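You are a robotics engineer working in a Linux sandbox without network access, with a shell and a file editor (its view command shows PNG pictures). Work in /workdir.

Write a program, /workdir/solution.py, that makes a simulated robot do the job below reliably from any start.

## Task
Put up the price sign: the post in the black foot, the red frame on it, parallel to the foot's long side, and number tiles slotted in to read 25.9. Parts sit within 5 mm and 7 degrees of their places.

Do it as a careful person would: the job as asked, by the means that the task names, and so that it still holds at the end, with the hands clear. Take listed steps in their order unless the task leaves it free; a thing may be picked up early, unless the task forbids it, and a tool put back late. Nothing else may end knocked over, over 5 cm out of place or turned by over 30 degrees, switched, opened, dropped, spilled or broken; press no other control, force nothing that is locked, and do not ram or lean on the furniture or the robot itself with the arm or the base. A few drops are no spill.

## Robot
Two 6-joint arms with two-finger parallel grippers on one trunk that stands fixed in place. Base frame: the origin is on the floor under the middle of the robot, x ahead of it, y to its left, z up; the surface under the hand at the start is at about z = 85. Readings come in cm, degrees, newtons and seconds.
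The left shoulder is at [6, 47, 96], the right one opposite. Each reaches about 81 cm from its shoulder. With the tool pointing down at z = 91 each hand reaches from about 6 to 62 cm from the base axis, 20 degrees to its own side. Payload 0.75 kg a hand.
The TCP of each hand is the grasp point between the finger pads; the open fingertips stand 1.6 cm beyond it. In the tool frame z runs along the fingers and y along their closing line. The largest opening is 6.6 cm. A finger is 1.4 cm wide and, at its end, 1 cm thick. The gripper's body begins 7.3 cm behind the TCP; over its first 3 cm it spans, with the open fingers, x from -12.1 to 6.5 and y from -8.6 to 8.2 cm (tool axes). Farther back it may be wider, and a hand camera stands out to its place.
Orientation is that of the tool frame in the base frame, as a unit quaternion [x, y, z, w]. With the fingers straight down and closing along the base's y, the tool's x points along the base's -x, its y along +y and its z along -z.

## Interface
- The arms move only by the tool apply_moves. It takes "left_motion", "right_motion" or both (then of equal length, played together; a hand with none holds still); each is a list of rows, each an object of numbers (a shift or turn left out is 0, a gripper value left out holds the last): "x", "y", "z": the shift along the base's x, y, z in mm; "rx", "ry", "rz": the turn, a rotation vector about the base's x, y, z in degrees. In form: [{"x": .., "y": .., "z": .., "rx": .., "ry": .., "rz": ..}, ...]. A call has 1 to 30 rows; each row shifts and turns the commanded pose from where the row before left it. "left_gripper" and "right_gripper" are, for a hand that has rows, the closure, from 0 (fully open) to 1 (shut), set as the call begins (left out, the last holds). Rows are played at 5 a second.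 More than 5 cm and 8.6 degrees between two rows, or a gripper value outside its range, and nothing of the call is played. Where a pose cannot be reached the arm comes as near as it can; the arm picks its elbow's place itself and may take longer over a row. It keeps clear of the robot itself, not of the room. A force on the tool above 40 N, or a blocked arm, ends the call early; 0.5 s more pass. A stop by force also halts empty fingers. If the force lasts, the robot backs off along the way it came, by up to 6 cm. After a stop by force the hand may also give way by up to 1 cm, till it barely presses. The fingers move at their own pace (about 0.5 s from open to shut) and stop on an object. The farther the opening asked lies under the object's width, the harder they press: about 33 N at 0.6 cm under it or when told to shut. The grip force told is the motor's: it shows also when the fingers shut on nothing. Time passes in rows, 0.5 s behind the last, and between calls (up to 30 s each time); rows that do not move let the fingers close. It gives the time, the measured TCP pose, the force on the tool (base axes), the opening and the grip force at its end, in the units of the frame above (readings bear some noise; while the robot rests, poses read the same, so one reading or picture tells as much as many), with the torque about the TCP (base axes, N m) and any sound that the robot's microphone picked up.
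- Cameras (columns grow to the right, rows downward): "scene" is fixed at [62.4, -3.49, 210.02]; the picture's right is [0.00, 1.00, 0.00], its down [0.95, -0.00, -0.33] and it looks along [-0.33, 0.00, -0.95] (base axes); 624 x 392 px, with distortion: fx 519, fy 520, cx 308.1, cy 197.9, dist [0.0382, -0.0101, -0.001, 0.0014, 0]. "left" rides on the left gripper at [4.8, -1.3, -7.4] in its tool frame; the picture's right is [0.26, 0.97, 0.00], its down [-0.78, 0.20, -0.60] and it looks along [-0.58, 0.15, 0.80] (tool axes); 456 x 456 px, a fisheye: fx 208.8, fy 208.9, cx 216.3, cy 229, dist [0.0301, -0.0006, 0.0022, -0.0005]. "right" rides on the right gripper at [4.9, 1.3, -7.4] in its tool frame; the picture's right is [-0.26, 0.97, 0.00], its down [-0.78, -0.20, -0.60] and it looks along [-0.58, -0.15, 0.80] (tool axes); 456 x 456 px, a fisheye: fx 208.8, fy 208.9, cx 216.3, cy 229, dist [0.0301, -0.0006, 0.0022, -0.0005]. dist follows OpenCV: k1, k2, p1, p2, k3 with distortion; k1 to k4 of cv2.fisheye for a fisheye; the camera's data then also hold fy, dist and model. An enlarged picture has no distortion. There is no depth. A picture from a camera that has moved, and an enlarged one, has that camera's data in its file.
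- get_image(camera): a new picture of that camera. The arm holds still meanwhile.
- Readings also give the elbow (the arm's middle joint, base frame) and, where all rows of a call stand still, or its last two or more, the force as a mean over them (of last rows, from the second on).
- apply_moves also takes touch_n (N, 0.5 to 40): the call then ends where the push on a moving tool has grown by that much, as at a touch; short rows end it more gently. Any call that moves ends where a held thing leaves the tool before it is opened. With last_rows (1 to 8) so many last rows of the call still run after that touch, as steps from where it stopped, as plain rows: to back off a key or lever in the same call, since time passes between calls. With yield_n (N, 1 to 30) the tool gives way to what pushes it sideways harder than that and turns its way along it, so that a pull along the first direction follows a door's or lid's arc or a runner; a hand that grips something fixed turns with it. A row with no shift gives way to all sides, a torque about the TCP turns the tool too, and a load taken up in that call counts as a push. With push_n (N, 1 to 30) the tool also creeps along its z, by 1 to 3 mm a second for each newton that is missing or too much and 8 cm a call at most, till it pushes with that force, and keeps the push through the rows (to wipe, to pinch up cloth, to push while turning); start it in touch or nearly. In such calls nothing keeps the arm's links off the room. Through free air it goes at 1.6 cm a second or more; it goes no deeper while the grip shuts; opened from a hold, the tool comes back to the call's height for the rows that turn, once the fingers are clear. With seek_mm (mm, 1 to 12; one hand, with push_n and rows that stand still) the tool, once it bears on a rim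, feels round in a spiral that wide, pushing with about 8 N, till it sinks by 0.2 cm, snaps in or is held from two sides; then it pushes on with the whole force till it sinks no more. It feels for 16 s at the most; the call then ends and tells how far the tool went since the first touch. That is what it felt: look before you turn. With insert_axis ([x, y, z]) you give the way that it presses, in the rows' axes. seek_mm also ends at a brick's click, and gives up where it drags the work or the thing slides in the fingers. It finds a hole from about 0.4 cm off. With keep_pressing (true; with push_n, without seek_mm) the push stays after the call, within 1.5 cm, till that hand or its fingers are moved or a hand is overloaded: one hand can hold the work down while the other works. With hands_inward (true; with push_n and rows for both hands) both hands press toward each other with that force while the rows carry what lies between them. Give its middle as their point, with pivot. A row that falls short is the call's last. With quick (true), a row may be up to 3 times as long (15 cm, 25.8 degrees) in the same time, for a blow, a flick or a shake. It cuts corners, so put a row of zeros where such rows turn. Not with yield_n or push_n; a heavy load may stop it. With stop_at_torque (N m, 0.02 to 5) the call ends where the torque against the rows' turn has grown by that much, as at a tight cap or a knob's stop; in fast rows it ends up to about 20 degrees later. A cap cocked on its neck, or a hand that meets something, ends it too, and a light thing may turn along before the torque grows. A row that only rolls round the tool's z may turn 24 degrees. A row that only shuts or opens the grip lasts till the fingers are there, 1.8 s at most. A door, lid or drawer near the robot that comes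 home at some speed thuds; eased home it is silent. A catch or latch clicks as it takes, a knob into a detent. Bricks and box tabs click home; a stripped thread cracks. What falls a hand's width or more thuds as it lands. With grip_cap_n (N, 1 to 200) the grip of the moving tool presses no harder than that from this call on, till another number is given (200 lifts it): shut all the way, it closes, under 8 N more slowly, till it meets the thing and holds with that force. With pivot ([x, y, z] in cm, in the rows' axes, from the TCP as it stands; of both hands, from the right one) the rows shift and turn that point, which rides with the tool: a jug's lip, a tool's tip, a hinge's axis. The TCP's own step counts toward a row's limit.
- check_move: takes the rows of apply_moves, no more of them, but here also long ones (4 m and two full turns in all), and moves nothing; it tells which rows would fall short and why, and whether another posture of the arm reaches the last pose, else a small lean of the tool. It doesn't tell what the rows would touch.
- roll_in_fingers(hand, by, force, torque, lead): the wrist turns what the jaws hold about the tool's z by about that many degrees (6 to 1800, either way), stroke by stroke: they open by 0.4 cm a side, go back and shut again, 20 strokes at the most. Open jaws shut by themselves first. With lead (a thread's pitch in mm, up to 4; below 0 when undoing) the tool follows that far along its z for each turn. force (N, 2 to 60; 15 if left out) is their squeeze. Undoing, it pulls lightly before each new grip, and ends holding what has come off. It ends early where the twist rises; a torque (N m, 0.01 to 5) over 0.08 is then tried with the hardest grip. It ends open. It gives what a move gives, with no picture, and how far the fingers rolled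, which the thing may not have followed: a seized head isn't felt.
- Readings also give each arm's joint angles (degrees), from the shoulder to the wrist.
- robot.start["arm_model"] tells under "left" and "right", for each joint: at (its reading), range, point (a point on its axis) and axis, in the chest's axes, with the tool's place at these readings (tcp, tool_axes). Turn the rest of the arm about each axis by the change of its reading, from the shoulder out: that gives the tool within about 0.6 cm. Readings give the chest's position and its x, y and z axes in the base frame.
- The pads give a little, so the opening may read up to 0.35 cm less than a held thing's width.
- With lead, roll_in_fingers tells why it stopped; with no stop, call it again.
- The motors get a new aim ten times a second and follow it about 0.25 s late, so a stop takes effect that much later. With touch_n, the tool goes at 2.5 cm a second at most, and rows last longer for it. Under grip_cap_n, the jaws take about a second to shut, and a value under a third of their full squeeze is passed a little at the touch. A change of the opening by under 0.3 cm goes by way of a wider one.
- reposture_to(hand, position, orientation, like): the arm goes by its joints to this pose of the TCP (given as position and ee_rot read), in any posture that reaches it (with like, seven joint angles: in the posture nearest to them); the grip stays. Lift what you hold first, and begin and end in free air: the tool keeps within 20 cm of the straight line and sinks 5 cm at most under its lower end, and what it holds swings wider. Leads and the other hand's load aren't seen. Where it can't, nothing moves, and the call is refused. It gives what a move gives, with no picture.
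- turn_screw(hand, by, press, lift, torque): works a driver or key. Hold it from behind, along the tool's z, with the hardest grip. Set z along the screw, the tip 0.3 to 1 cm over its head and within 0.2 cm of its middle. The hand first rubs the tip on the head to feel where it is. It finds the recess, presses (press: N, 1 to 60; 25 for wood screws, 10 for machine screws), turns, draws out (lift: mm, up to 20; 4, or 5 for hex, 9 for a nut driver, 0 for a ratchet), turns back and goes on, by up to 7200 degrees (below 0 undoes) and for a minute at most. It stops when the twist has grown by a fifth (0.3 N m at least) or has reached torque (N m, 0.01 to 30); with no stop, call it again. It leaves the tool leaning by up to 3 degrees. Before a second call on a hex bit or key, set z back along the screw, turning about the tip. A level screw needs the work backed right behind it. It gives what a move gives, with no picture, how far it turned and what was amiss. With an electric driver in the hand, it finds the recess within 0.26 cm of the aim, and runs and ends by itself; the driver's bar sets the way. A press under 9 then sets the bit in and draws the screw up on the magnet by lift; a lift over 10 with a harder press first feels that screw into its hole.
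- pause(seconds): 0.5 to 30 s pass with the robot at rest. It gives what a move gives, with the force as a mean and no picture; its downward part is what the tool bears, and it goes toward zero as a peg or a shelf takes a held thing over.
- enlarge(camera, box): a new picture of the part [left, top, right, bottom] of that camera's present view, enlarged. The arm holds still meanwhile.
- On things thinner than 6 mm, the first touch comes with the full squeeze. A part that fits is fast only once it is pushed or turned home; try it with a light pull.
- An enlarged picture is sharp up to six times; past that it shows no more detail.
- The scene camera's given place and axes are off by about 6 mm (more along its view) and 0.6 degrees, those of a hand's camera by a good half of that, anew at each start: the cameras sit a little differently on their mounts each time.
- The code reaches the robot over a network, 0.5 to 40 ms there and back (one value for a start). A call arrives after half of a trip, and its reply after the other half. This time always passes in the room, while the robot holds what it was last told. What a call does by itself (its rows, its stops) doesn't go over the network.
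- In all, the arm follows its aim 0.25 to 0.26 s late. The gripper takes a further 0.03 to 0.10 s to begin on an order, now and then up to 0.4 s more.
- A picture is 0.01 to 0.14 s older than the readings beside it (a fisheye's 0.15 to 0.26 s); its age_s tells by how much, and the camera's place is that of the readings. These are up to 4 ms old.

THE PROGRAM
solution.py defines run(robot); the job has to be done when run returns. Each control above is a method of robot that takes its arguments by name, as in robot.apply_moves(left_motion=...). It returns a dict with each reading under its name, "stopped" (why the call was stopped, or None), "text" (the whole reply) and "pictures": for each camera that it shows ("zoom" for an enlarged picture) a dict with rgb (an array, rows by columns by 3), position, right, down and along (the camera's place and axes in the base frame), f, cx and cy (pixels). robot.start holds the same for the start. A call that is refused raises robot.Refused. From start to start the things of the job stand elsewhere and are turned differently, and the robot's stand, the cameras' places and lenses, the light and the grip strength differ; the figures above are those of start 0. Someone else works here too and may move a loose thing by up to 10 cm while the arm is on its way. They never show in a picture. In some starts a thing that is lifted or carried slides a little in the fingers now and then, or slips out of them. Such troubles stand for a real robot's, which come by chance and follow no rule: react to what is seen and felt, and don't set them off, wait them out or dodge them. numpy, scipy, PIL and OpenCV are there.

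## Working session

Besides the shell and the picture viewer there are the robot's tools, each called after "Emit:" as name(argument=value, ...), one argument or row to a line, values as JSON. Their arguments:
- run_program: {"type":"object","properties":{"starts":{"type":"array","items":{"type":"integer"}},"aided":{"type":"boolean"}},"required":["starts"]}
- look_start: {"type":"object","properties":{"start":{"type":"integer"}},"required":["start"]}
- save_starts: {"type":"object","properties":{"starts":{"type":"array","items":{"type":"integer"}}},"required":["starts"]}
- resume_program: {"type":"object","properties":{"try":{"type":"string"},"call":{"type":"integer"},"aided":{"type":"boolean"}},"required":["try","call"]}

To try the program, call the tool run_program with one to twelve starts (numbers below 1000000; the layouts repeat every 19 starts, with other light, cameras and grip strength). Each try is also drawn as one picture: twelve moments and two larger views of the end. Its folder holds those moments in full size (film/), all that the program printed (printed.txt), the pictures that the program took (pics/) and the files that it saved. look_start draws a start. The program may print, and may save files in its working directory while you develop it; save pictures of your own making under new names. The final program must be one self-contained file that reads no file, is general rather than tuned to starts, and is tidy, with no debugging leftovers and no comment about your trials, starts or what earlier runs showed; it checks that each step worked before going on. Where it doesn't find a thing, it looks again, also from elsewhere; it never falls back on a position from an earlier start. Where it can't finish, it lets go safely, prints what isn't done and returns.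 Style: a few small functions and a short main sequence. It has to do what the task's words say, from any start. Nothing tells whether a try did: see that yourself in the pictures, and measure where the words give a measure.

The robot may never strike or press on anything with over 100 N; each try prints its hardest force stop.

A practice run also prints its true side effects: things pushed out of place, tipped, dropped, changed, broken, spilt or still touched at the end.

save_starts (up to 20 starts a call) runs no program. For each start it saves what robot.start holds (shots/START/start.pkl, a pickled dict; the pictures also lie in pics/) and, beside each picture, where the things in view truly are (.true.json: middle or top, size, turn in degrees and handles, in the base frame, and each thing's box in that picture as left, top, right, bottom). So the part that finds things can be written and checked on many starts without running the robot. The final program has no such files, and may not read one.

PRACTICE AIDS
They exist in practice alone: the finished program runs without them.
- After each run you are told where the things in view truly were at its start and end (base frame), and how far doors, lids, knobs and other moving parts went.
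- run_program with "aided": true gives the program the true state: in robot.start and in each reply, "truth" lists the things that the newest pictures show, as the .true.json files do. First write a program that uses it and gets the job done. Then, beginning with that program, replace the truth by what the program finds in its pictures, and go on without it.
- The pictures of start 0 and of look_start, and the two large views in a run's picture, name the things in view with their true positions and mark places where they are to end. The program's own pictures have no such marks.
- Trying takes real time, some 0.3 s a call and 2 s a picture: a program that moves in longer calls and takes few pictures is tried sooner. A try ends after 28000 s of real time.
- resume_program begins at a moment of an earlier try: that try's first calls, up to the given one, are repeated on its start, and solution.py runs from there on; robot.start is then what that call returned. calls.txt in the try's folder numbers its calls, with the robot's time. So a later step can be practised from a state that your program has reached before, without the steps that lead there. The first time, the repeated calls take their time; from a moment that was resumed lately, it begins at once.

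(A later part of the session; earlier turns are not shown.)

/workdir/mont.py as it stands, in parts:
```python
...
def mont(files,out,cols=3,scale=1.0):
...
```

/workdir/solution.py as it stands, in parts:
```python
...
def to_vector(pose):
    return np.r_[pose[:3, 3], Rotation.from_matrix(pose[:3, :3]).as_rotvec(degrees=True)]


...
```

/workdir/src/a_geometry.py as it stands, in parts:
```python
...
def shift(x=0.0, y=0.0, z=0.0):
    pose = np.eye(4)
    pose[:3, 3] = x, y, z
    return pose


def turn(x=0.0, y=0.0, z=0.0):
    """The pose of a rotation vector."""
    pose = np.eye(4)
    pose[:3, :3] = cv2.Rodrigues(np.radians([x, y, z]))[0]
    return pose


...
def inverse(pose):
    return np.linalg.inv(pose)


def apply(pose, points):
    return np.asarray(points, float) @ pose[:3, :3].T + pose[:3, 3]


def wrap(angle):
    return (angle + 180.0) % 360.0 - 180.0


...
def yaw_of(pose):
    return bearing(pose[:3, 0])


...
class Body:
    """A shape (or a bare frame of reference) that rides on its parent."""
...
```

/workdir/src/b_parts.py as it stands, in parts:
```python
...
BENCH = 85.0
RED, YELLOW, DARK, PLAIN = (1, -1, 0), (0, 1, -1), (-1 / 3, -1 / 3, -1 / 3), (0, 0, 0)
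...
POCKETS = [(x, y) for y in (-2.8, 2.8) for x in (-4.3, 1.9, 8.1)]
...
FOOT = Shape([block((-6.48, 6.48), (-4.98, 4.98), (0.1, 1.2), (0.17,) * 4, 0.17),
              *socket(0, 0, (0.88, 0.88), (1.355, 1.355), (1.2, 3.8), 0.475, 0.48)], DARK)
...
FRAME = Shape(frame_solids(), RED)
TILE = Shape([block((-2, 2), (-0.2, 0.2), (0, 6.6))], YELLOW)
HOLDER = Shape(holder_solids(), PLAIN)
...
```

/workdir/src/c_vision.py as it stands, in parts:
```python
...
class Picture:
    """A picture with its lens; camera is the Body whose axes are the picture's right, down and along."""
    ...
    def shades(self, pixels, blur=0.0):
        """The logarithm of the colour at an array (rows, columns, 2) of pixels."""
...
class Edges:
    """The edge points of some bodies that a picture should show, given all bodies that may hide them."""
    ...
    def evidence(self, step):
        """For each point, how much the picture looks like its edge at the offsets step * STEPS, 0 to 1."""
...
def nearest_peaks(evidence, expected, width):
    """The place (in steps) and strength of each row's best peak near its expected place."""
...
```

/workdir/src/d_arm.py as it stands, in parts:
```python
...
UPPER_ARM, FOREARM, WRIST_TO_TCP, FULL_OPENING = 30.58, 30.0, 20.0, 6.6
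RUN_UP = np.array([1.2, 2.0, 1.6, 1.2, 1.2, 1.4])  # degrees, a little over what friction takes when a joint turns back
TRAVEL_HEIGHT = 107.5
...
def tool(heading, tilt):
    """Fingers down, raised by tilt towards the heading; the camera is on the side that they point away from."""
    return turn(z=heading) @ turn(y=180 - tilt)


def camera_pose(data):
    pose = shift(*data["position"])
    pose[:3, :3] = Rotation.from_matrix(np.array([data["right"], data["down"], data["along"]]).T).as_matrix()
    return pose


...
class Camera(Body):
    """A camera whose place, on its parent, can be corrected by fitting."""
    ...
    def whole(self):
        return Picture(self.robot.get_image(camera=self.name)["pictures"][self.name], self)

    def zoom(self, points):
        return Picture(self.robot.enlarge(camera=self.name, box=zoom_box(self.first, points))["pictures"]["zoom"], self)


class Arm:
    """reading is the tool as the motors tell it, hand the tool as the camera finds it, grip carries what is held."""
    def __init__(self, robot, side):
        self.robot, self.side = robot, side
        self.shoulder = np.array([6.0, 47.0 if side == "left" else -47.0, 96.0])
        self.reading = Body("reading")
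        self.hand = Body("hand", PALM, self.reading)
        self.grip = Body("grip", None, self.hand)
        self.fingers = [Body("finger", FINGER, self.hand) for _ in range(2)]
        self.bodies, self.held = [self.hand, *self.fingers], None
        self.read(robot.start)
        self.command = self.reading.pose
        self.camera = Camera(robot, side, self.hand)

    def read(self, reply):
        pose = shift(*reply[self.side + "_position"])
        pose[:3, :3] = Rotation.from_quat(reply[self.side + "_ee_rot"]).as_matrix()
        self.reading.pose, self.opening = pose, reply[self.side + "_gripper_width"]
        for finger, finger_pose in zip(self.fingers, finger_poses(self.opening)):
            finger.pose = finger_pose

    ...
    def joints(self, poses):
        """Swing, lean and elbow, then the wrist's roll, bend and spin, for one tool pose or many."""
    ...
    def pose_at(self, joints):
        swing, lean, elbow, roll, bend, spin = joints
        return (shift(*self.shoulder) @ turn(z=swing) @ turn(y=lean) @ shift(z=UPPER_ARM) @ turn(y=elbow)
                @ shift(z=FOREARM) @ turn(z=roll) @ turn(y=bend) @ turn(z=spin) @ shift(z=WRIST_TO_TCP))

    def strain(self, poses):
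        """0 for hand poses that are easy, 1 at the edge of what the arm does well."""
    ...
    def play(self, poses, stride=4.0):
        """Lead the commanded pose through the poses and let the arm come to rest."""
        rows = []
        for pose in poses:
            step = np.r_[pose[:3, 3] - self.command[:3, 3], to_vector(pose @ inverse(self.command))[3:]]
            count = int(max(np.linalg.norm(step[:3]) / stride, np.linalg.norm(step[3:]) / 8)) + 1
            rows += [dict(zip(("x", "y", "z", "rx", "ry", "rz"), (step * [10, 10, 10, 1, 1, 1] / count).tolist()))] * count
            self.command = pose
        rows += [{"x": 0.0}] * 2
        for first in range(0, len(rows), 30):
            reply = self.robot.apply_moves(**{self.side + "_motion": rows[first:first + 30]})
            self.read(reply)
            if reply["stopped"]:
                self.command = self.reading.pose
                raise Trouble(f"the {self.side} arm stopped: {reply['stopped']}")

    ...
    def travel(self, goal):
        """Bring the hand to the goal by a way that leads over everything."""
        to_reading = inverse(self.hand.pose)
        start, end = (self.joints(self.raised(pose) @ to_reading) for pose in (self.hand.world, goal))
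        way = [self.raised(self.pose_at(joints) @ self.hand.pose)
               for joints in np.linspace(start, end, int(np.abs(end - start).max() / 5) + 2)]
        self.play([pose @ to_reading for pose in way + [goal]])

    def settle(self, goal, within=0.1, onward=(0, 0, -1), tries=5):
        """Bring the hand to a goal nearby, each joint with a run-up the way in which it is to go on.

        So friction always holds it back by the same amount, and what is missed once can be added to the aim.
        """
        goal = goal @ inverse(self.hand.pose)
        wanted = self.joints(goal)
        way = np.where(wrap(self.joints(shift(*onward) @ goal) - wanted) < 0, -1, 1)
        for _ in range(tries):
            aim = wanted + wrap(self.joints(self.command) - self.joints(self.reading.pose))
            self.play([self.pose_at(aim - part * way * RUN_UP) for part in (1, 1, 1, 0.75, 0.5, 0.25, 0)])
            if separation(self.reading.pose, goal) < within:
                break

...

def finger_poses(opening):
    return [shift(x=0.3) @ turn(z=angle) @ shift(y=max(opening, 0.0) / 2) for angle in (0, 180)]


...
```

Emit:
run_program(
  starts=[4],
  aided=true,
)

```text
start 4: the program ran to its end; ended at 287 s after 73 calls; force stops 0; side effects: none; picture: runs/012_start4/film.png
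truly, at the start (base frame, cm): sign foot middle [36.1, 0.0, 86.9], turned -17.0 degrees; sign post middle [30.7, -15.5, 91.1], turned -63.0 degrees; price frame middle [36.2, 19.2, 88.8], turned 19.0 degrees; number two tile middle [36.3, -32.8, 88.9], turned -63.0 degrees; number five tile middle [35.7, -19.3, 88.9], turned -63.0 degrees; number nine tile middle [41.3, -30.3, 88.9], turned -63.0 degrees; number eight tile middle [30.7, -21.8, 88.9], turned -63.0 degrees; number one tile middle [33.5, -27.3, 88.9], turned -63.0 degrees; number four tile middle [38.5, -24.8, 88.9], turned -63.0 degrees; tile holder middle [35.1, -24.3, 86.2], turned -63.0 degrees; power switch middle [52.7, 20.5, 90.0], turned to 10.0 degrees (shut -10.0, open 10.0); clear key middle [57.5, 18.0, 89.9], slid to -0.0 (shut 0.0, open 0.3); print key middle [57.5, 23.0, 89.9], slid to -0.0 (shut 0.0, open 0.3); left bench drawer middle [42.2, -21.2, 69.1], slid to 0.0 (shut 0.0, open 38.0); right-foot cream plush mule middle [67.0, -17.6, 88.8], turned -87.0 degrees
truly, at the end (base frame, cm): sign foot middle [36.1, 0.0, 86.9], turned -17.0 degrees; sign post middle [30.7, -15.5, 91.1], turned -63.0 degrees; price frame middle [36.2, 19.2, 88.8], turned 19.0 degrees; number two tile middle [36.3, -32.8, 88.9], turned -63.0 degrees; number five tile middle [35.7, -19.3, 88.9], turned -63.0 degrees; number nine tile middle [41.3, -30.3, 88.9], turned -63.0 degrees; number four tile middle [38.5, -24.8, 88.9], turned -63.0 degrees; number eight tile middle [30.7, -21.8, 88.9], turned -63.0 degrees; power switch middle [52.7, 20.5, 90.0], turned to 10.0 degrees (shut -10.0, open 10.0); clear key middle [57.5, 18.0, 89.9], slid to -0.0 (shut 0.0, open 0.3); tile holder middle [35.1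, -24.3, 86.2], turned -63.0 degrees; number one tile middle [33.5, -27.3, 88.9], turned -63.0 degrees; right-foot cream plush mule middle [67.0, -17.6, 88.8], turned -87.0 degrees; price station middle [66.5, 11.5, 95.7], turned -90.0 degrees; print key middle [57.5, 23.0, 89.9], slid to -0.0 (shut 0.0, open 0.3); left-foot cream plush mule middle [67.0, -29.9, 88.7], turned -93.0 degrees
truly, parts that move: power switch turns from -10 (shut) to 10 (open) degrees: 10 at the start, 10 to 10 on the way, 10 at the end; clear key slides from 0 (shut) to 3 (open) mm: -0 at the start, -0 to -0 on the way, -0 at the end; print key slides from 0 (shut) to 3 (open) mm: -0 at the start, -0 to -0 on the way, -0 at the end; left bench drawer slides from 0 (shut) to 380 (open) mm: 0 at the start, 0 to 0 on the way, 0 at the end
right
fast [ 0.06  0.05  0.09] [ 0.05  0.14  0.28  0.19  0.19  0.19] [  36.49    0.61  106.36]
slow [ 0.06  0.05  0.14] [ 0.09  0.15  0.17  0.19  0.19  0.24] [  36.43    0.53  106.19]
ease [ 0.04  0.03  0.07] [ 0.13  0.14  0.17  0.29  0.25  0.20] [  36.42    0.52  106.08]
dither [ 0.07  0.06  0.11] [ 0.07  0.14  0.18  0.13  0.27  0.09] [  36.03    0.68  105.17]
step [ 0.07  0.07  0.07] [ 0.10  0.13  0.18  0.18  0.14  0.20] [  36.21    0.60  106.05]
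right
fast [ 0.04  0.07  0.08] [ 0.10  0.10  0.23  0.23  0.15  0.28] [ 46.87  -3.16 106.22]
slow [ 0.07  0.05  0.20] [ 0.07  0.12  0.12  0.12  0.18  0.18] [ 46.88  -3.06 106.34]
ease [ 0.03  0.03  0.11] [ 0.05  0.09  0.20  0.16  0.18  0.22] [ 46.93  -3.05 106.46]
dither [ 0.08  0.12  0.13] [ 0.19  0.13  0.16  0.34  0.29  0.38] [ 46.84  -2.88 105.62]
step [ 0.08  0.08  0.13] [ 0.11  0.21  0.19  0.17  0.16  0.17] [ 47.05  -3.12 106.48]
```

```bash
cd /workdir && cat dev.py mont.py layouts.py | head -120; ls shots/0 shots/0/pics; cat feas.py | head -80
```

```text
import json,glob,pickle,sys,time
for _f in ('a_geometry','c_vision'): exec(open(f'/workdir/src/{_f}.py').read())
np.set_printoptions(precision=2,suppress=True,linewidth=170)
from mont import mont
def loadpic(path):
    d=json.load(open(path+'.json')); d['rgb']=cv2.imread(path+'.png')[...,::-1].copy(); return d
def campose(d):
    T=np.eye(4); R=np.array([d['right'],d['down'],d['along']],float).T
    u,s,v=np.linalg.svd(R); T[:3,:3]=u@v; T[:3,3]=d['position']; return T
def overlay(pic,bodies,hiding=(),scale=2,gamma=0.6):
    im=(255*(pic.rgb[...,::-1]/255.)**gamma).astype(np.uint8)
    im=cv2.resize(im,None,fx=scale,fy=scale,interpolation=cv2.INTER_CUBIC)
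    e=Edges(pic,list(bodies),hiding)
    found,st=nearest_peaks(e.evidence(0.6),np.zeros(len(e.owner)),3.0)
    for p,f,s in zip(e.start,found,st):
        c=(0,255,0) if abs(f)<2.5 and s>0.2 else (255,0,255)
        cv2.circle(im,tuple(np.rint(((p+0.5)*scale-0.5)*16).astype(int)),14,c,-1,cv2.LINE_AA,4)
    return im
import sys,cv2,numpy as np
def mont(files,out,cols=3,scale=1.0):
    ims=[cv2.imread(f) if isinstance(f,str) else f for f in files]
    if scale!=1: ims=[cv2.resize(i,None,fx=scale,fy=scale,interpolation=cv2.INTER_CUBIC) for i in ims]
    h=max(i.shape[0] for i in ims); w=max(i.shape[1] for i in ims)
    rows=(len(ims)+cols-1)//cols
    M=np.zeros((rows*h,cols*w,3),np.uint8)
    for k,i in enumerate(ims):
        y,x=k//cols*h,k%cols*w
        M[y:y+i.shape[0],x:x+i.shape[1]]=i
        if isinstance(files[k],str): cv2.putText(M,files[k].split('/')[-1][:-4],(x+3,y+14),0,0.45,(0,255,255),1)
    cv2.imwrite(out,M)
if __name__=='__main__':
    mont(sys.argv[4:],sys.argv[1],int(sys.argv[2]),float(sys.argv[3]))
import json,numpy as np
def layout(i):
    t={x['name']:x for x in json.load(open(f'/workdir/shots/{i}/pics/000_scene.true.json'))['things']}
    g=lambda n:(np.array(t[n]['centre']),t[n]['yaw'])
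    return dict(foot=g('sign foot'),post=g('sign post'),frame=g('price frame'),t2=g('number two tile'),t5=g('number five tile'),t9=g('number nine tile'))
shots/0:
pics
start.pkl

shots/0/pics:
000_left.json
000_left.png
000_left.true.json
000_right.json
000_right.png
000_right.true.json
000_scene.json
000_scene.png
000_scene.true.json
from lib0 import *
from layouts import layout
import warnings; warnings.filterwarnings('ignore')
def cost(side,p,R):
    d,q=ik(side,p,R)
    if q[4]>120 or q[4]<10 or abs(q[3])>170 or q[1]>66: return 99
    return d
def best_tile(L,fp,fy,which):
    c,y=L[which[0]]; b=(99,)
    for h,thmax,dz,dx in ((180,50,3.0,1.0),(0,50,3.0,-1.0),(90,60,2.0,0),(-90,60,2.0,0)):
        for th in range(0,thmax+1,5):
            g=np.array([dx,0,dz])
            a=max(cost('right',c+Rz(y)@g+[0,0,z],tool(y+h,th)) for z in (0,8))
            s=np.r_[fp[:2],103.3+3.3]+Rz(fy)@(g+[which[1],0,0])
            a=max(a,cost('right',s,tool(fy+h,th)))
            if a<b[0]: b=(round(a,1),h,th)
    return b
def best_frame(L,fp,fy,flip=0):
    c,y=L['frame']; y+=flip; b=(99,)
    for side in ('left','right'):
      for gx in (-7.5,-6,-0.8,3.7,8):
        for h in (0,180):
          out=(h==0 and gx<-5) or (h==180 and gx>5)
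          for th in range(0,(60 if out else 40)+1,5):
            g=np.array([gx,0,3.0])
            a=max(cost(side,c+Rz(y)@g+[0,0,z],tool(y+h,th)) for z in (0,6))
            a=max(a,cost(side,np.r_[fp[:2],97.7+3.85]+Rz(fy)@g,tool(fy+h,th)))
            if a<b[0]: b=(round(a,1),side[0],gx,h,th)
    return b
if __name__=='__main__':
  for i in range(19):
    L=layout(i); fp,fy=L['foot']
    for f in (fy,fy+180):
        print(i,'%4d'%((f+180)%360-180),'frame',*best_frame(L,fp,f),'| flipped',*best_frame(L,fp,f,180),'| tiles',*[' '.join(map(str,best_tile(L,fp,f,w)))+' ;' for w in (('t2',-3.1),('t5',1.3),('t9',6.3))])
```

```bash
cd /workdir && python - <<'E'
from mont import mont
mont([f'shots/{i}/pics/000_scene.png' for i in (0,3,8,11,14,17)],'tmp/m.png',2,1.0)
E
python -c "
import json;d=json.load(open('/workdir/shots/0/pics/000_scene.true.json'));print(d.keys());[print(t) for t in d['things'][:4]]"
```

```text
dict_keys(['time_s', 'things'])
{'name': 'sign foot', 'centre': [33.4, 2.4, 86.9], 'size': [13.0, 10.0, 3.8], 'yaw': 90.0, 'tilt': 0, 'foot_top_z': [85.0, 88.8], 'box': [307, 234, 361, 275]}
{'name': 'sign post', 'centre': [31.7, -12.1, 91.1], 'size': [1.6, 1.6, 11.0], 'yaw': -72.0, 'tilt': 0, 'foot_top_z': [85.6, 96.6], 'box': [268, 232, 278, 250]}
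{'name': 'price frame', 'centre': [36.3, 19.0, 88.8], 'size': [17.6, 2.4, 7.7], 'yaw': 3.0, 'tilt': 0, 'foot_top_z': [85.0, 92.7], 'box': [394, 227, 416, 304]}
{'name': 'number two tile', 'centre': [34.5, -30.1, 88.9], 'size': [4.0, 0.4, 6.6], 'yaw': -72.0, 'tilt': 0, 'foot_top_z': [85.6, 92.2], 'box': [186, 250, 207, 261]}
```

View /workdir/tmp/m.png

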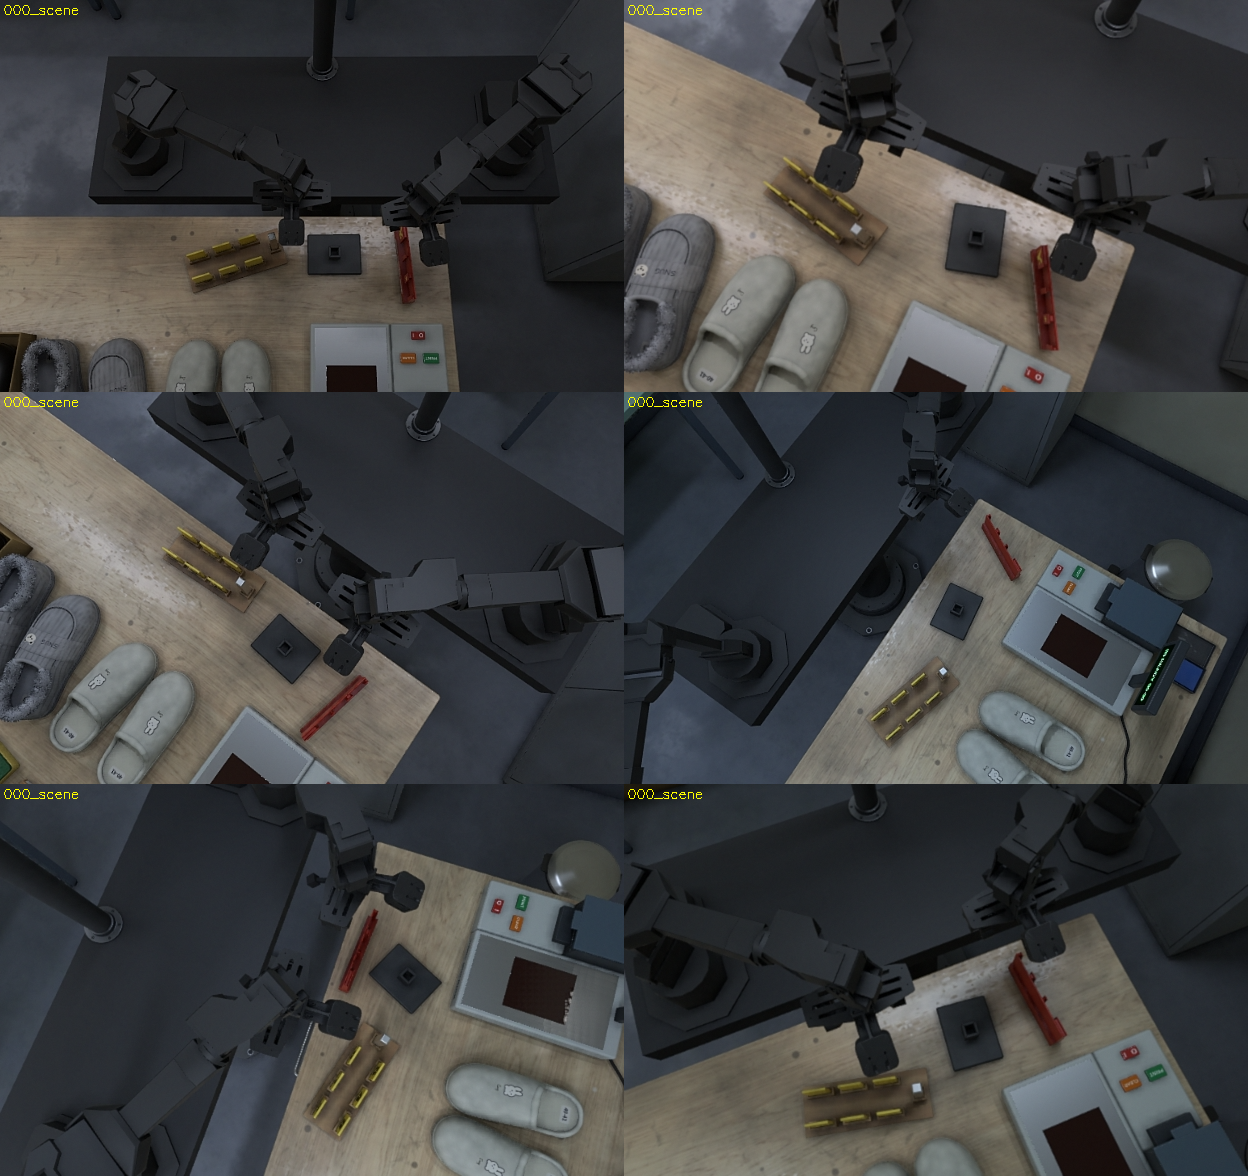

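```bash
cd /workdir && cat > src/e_find.py <<'E'


# ---------------------------------------------------------------- finding parts on the bench

CELL = 0.4
AREA = np.stack(np.meshgrid(np.arange(10, 80, CELL), np.arange(-60, 55, CELL), indexing="ij"), -1)


def likeness(shades, colour):
    """How much logarithmic colours look red, yellow or black."""
    red, green, blue = np.moveaxis(shades, -1, 0)
    if np.allclose(colour, RED):
        return np.clip((red - green - 0.4) / 0.4, 0, 1)
    if np.allclose(colour, YELLOW):
        return np.clip((green - blue - 0.55 - 2 * np.maximum(red - green - 0.2, 0)) / 0.3, 0, 1)
    return np.clip(1 - (red - blue) / 0.3, 0, 1) * np.clip((np.percentile(red, 90) - red) / 0.8, 0, 1)


def likely_poses(picture, root, bodies):
    """The best places on the bench for root, by the colours of the bodies on it: seen from above, all turns tried."""
    layers = []
    for shape in {body.shape: None for body in bodies if body.shape.colour.any()}:
        corners = np.array([apply(inverse(root.world) @ body.world, shape.corners)
                            for body in bodies if body.shape is shape])
        height = BENCH + corners[..., 2].mean() + (1.5 if shape is TILE else -1.0)
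        pixels = picture.pixels(np.c_[AREA.reshape(-1, 2), np.full(AREA[..., 0].size, height)])
        layer = likeness(picture.shades(pixels.reshape(AREA.shape)), shape.colour)
        layers.append((cv2.GaussianBlur(layer, (0, 0), 1.0), corners))
    yaws, scores = np.arange(0, 360, 5), []
    for yaw in yaws:
        scores.append(0)
        for layer, corners in layers:
            inside = np.zeros((81, 81), np.uint8)
            for outline in np.rint(apply(turn(z=yaw), corners)[..., 1::-1] / CELL + 40).astype(np.int32):
                cv2.fillConvexPoly(inside, cv2.convexHull(outline), 1)
            distance = cv2.distanceTransform(1 - inside, cv2.DIST_L2, 3) * CELL
            ring = (distance > 0.8) & (distance < 3)
            scores[-1] += cv2.filter2D(layer, -1, inside / inside.sum() - ring / ring.sum())
    scores = np.array(scores)
    turned, row, column = np.unravel_index(scores.argmax(), scores.shape)
    return shift(*AREA[row, column], BENCH) @ turn(z=yaws[turned]), scores.max()
E
cat > devlib.py <<'E'
import json,glob,pickle,sys,time,os
exec(''.join(open(f).read() for f in sorted(glob.glob('/workdir/src/[a-y]_*.py'))))
np.set_printoptions(precision=2,suppress=True,linewidth=170)
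from mont import mont
def loadpic(path):
    d=json.load(open(path+'.json')); d['rgb']=cv2.imread(path+'.png')[...,::-1].copy(); return d
def truth(i):
    t={x['name']:x for x in json.load(open(f'/workdir/shots/{i}/pics/000_scene.true.json'))['things']}
    return {n:shift(*x['centre'][:2],x['foot_top_z'][0])@turn(z=x['yaw']) for n,x in t.items() if 'yaw' in x and 'foot_top_z' in x}
def overlay(pic,bodies,hiding=(),scale=2,gamma=0.6):
    im=(255*(pic.rgb[...,::-1]/255.)**gamma).astype(np.uint8)
    im=cv2.resize(im,None,fx=scale,fy=scale,interpolation=cv2.INTER_CUBIC)
    e=Edges(pic,list(bodies),hiding)
    found,st=nearest_peaks(e.evidence(0.6),np.zeros(len(e.owner)),3.0)
    for p,f,s in zip(e.start,found,st):
        c=(0,255,0) if abs(f)<2.5 and s>0.2 else (255,0,255)
        cv2.circle(im,tuple(np.rint(((p+0.5)*scale-0.5)*16).astype(int)),14,c,-1,cv2.LINE_AA,4)
    return im
SHOTS=[*range(19),19,20,33,35,38,57,1000,1001]
E
cat > t_find.py <<'E'
from devlib import *
for i in SHOTS:
    d=pickle.load(open(f'shots/{i}/start.pkl','rb'))['pictures']['scene']
    pic=Picture(d,Body('c',pose=camera_pose(d))); T=truth(i)
    foot,frame,holder=Body('f',FOOT),Body('f',FRAME),Body('h',HOLDER)
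    tiles=[Body('t',TILE,holder,shift(x,y,0.6)) for x,y in POCKETS]
    out=[];t0=time.time()
    for root,bs,n in ((foot,[foot],'sign foot'),(frame,[frame],'price frame'),(holder,tiles,'tile holder')):
        P,s=likely_poses(pic,root,bs)
        tr=T[n]
        if root is holder and abs(wrap(yaw_of(P)-yaw_of(tr)))>90: P=P@shift(x=3.8)@turn(z=180)
        out.append('%5.1f %5.1f %4.0f s%.2f'%(*(P-tr)[:2,3],wrap(2*(yaw_of(P)-yaw_of(tr)))/2,s))
    print(i,' | '.join(out),'%.1fs'%(time.time()-t0))
E
python t_find.py
```

```text
0   0.6   0.8    0 s0.83 |   0.9   0.6   -3 s0.68 |   0.9   0.3   -3 s0.63 1.6s
1   0.7   1.2   -2 s0.73 |   0.9  -1.1   -5 s0.54 |   0.6   1.1   -0 s0.22 1.6s
2   0.8  -1.3    4 s0.76 |   1.4  -2.9   -3 s0.62 |   0.9  -1.3    2 s0.05 1.5s
3  -0.2   1.3    4 s0.89 |  -0.3   0.8   -3 s0.76 |  -0.0   1.9    1 s0.20 1.6s
4  -0.9  -0.4   -3 s0.78 |  -1.4  -0.8   -4 s0.81 |  -0.3  -0.7   -2 s0.60 1.2s
5   0.3  -1.1    7 s0.72 |  -1.1  -0.7    1 s0.55 |  -0.7  -0.7    1 s0.07 1.8s
6  -0.1  -0.3    1 s0.71 |  -0.4  -0.4    1 s0.83 |   0.1   0.1    2 s0.25 1.6s
7   1.6  -1.8    7 s0.61 |   1.0  -1.0    2 s0.61 |   0.8  -1.7    2 s0.33 1.8s
8  -0.7  -1.0    6 s0.76 |  -0.6  -1.5    2 s0.55 |  -0.4   0.5    2 s0.16 2.2s
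9  -0.4  -0.2  -11 s0.67 |  -0.5  -0.9    2 s0.61 |  -0.3  -0.3   -2 s0.10 2.0s
10   1.5  -3.0  -70 s0.55 |   0.5  -0.8    1 s0.78 |   0.1  -1.1    0 s0.08 1.6sTraceback (most recent call last):
  File "/workdir/t_find.py", line 10, in <module>
    tr=T[n]
       ~^^^
KeyError: 'tile holder'
```

```bash
cd /workdir && python - <<'E'
s=open('src/d_arm.py').read()
a=s.index('    def settle(');b=s.index('def finger_poses')
s=s[:a]+'''    def lead(self, way):
        """By how much the joints' aims have to lead them once they move the given way."""
        return wrap(self.joints(self.command) - self.joints(self.reading.pose)) + (way - self.way) * FRICTION

    def settle(self, goal, within=0.15, onward=(0, 0, -1), tries=8):
        """Bring the hand to a goal nearby, each joint with a run-up the way in which it is to go on.

        So friction always holds it back by the same amount, and what is missed once can be added to the aim.
        """
        goal = goal @ inverse(self.hand.pose)
        wanted = self.joints(goal)
        way = np.where(wrap(self.joints(shift(*onward) @ goal) - wanted) < 0, -1, 1)
        lead = self.lead(way)
        for _ in range(tries):
            self.play([self.pose_at(wanted + lead - part * way * (2 * FRICTION + 0.6)) for part in RUN_UP])
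            miss = to_vector(inverse(goal) @ self.reading.pose)
            if np.linalg.norm(np.r_[goal[:3, :3] @ miss[:3] * [1, 1, 0.3], 0.06 * miss[3:]]) < within:
                break
            lead += 0.8 * (self.lead(way) - lead)

    def slide(self, x=0.0, y=0.0, z=0.0, stride=0.5):
        """Move the hand in a straight line; joints that turn back first take up their friction."""
        count = int(np.linalg.norm([x, y, z]) / stride) + 1
        path = self.joints(np.array([shift(*point) @ self.reading.pose
                                     for point in np.linspace([0, 0, 0], [x, y, z], count + 1)]))
        change = wrap(path[min(2, count)] - path[0])
        lead = self.lead(np.where(np.abs(change) > 0.1, np.sign(change), self.way))
        self.play([self.pose_at(joints + lead) for joints in path])


'''+s[b:]
s=s.replace('RUN_UP = np.array([1.2, 2.0, 1.6, 1.2, 1.2, 1.4])  # degrees, a little over what friction takes when a joint turns back',
 'FRICTION = np.array([0.3, 0.65, 0.4, 0.2, 0.25, 0.3])  # degrees by which friction holds each joint back\nRUN_UP = (1, 1, 1, 0.6, 0.36, 0.2, 0.1, 0.05, 0.02, 0, 0)')
s=s.replace('''        self.command = self.reading.pose
        self.camera''','''        self.command, self.way = self.reading.pose, np.zeros(6)
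        self.camera''')
s=s.replace('''            self.command = pose
        rows''','''            self.way = np.clip(self.way + wrap(self.joints(pose) - self.joints(self.command)) / FRICTION, -1, 1)
            self.command = pose
        rows''')
open('src/d_arm.py','w').write(s)
E
cat > collect.py <<'E'
def run(robot):
    import pickle
    np.set_printoptions(precision=2,suppress=True,linewidth=170)
    L,R=Arm(robot,'left'),Arm(robot,'right'); S=Camera(robot,'scene')
    for A in (L,R): A.travel(shift(25,A.shoulder[1],115)@tool(0,0))
    robot.pause(seconds=0.5)
    r=robot.get_image(camera='scene'); T={t['name']:t for t in r['truth']}
    P={n:shift(*x['centre'][:2],x['foot_top_z'][0])@turn(z=x['yaw']) for n,x in T.items() if 'yaw' in x and 'foot_top_z' in x}
    D=dict(P=P,scene=r['pictures']['scene'])
    for n,sh in (('sign foot',FOOT),('price frame',FRAME),('tile holder',HOLDER)):
        c=sh.corners; D[n]=S.zoom(apply(P[n],np.vstack([c*1.25,c+[0,0,8*(sh is HOLDER)]]))).data
    H=P['tile holder']; mid=apply(H,[1.9,0,5])
    goal=shift(*mid)@tool(yaw_of(H)+90,35)@shift(0,0,-15)
    R.travel(goal); R.read(robot.pause(seconds=0.5)); D['strain']=R.strain(goal)
    D['reading']=R.reading.pose; D['mount']=R.camera.pose
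    D['hand']=R.camera.whole().data; D['handzoom']=R.camera.zoom(apply(H,HOLDER.corners*[1.15,1.3,3])).data
    pickle.dump(D,open('d.pkl','wb')); print(D['strain'])
E
cat src/[a-d]*.py collect.py > solution.py
```

```text
(no output)
```

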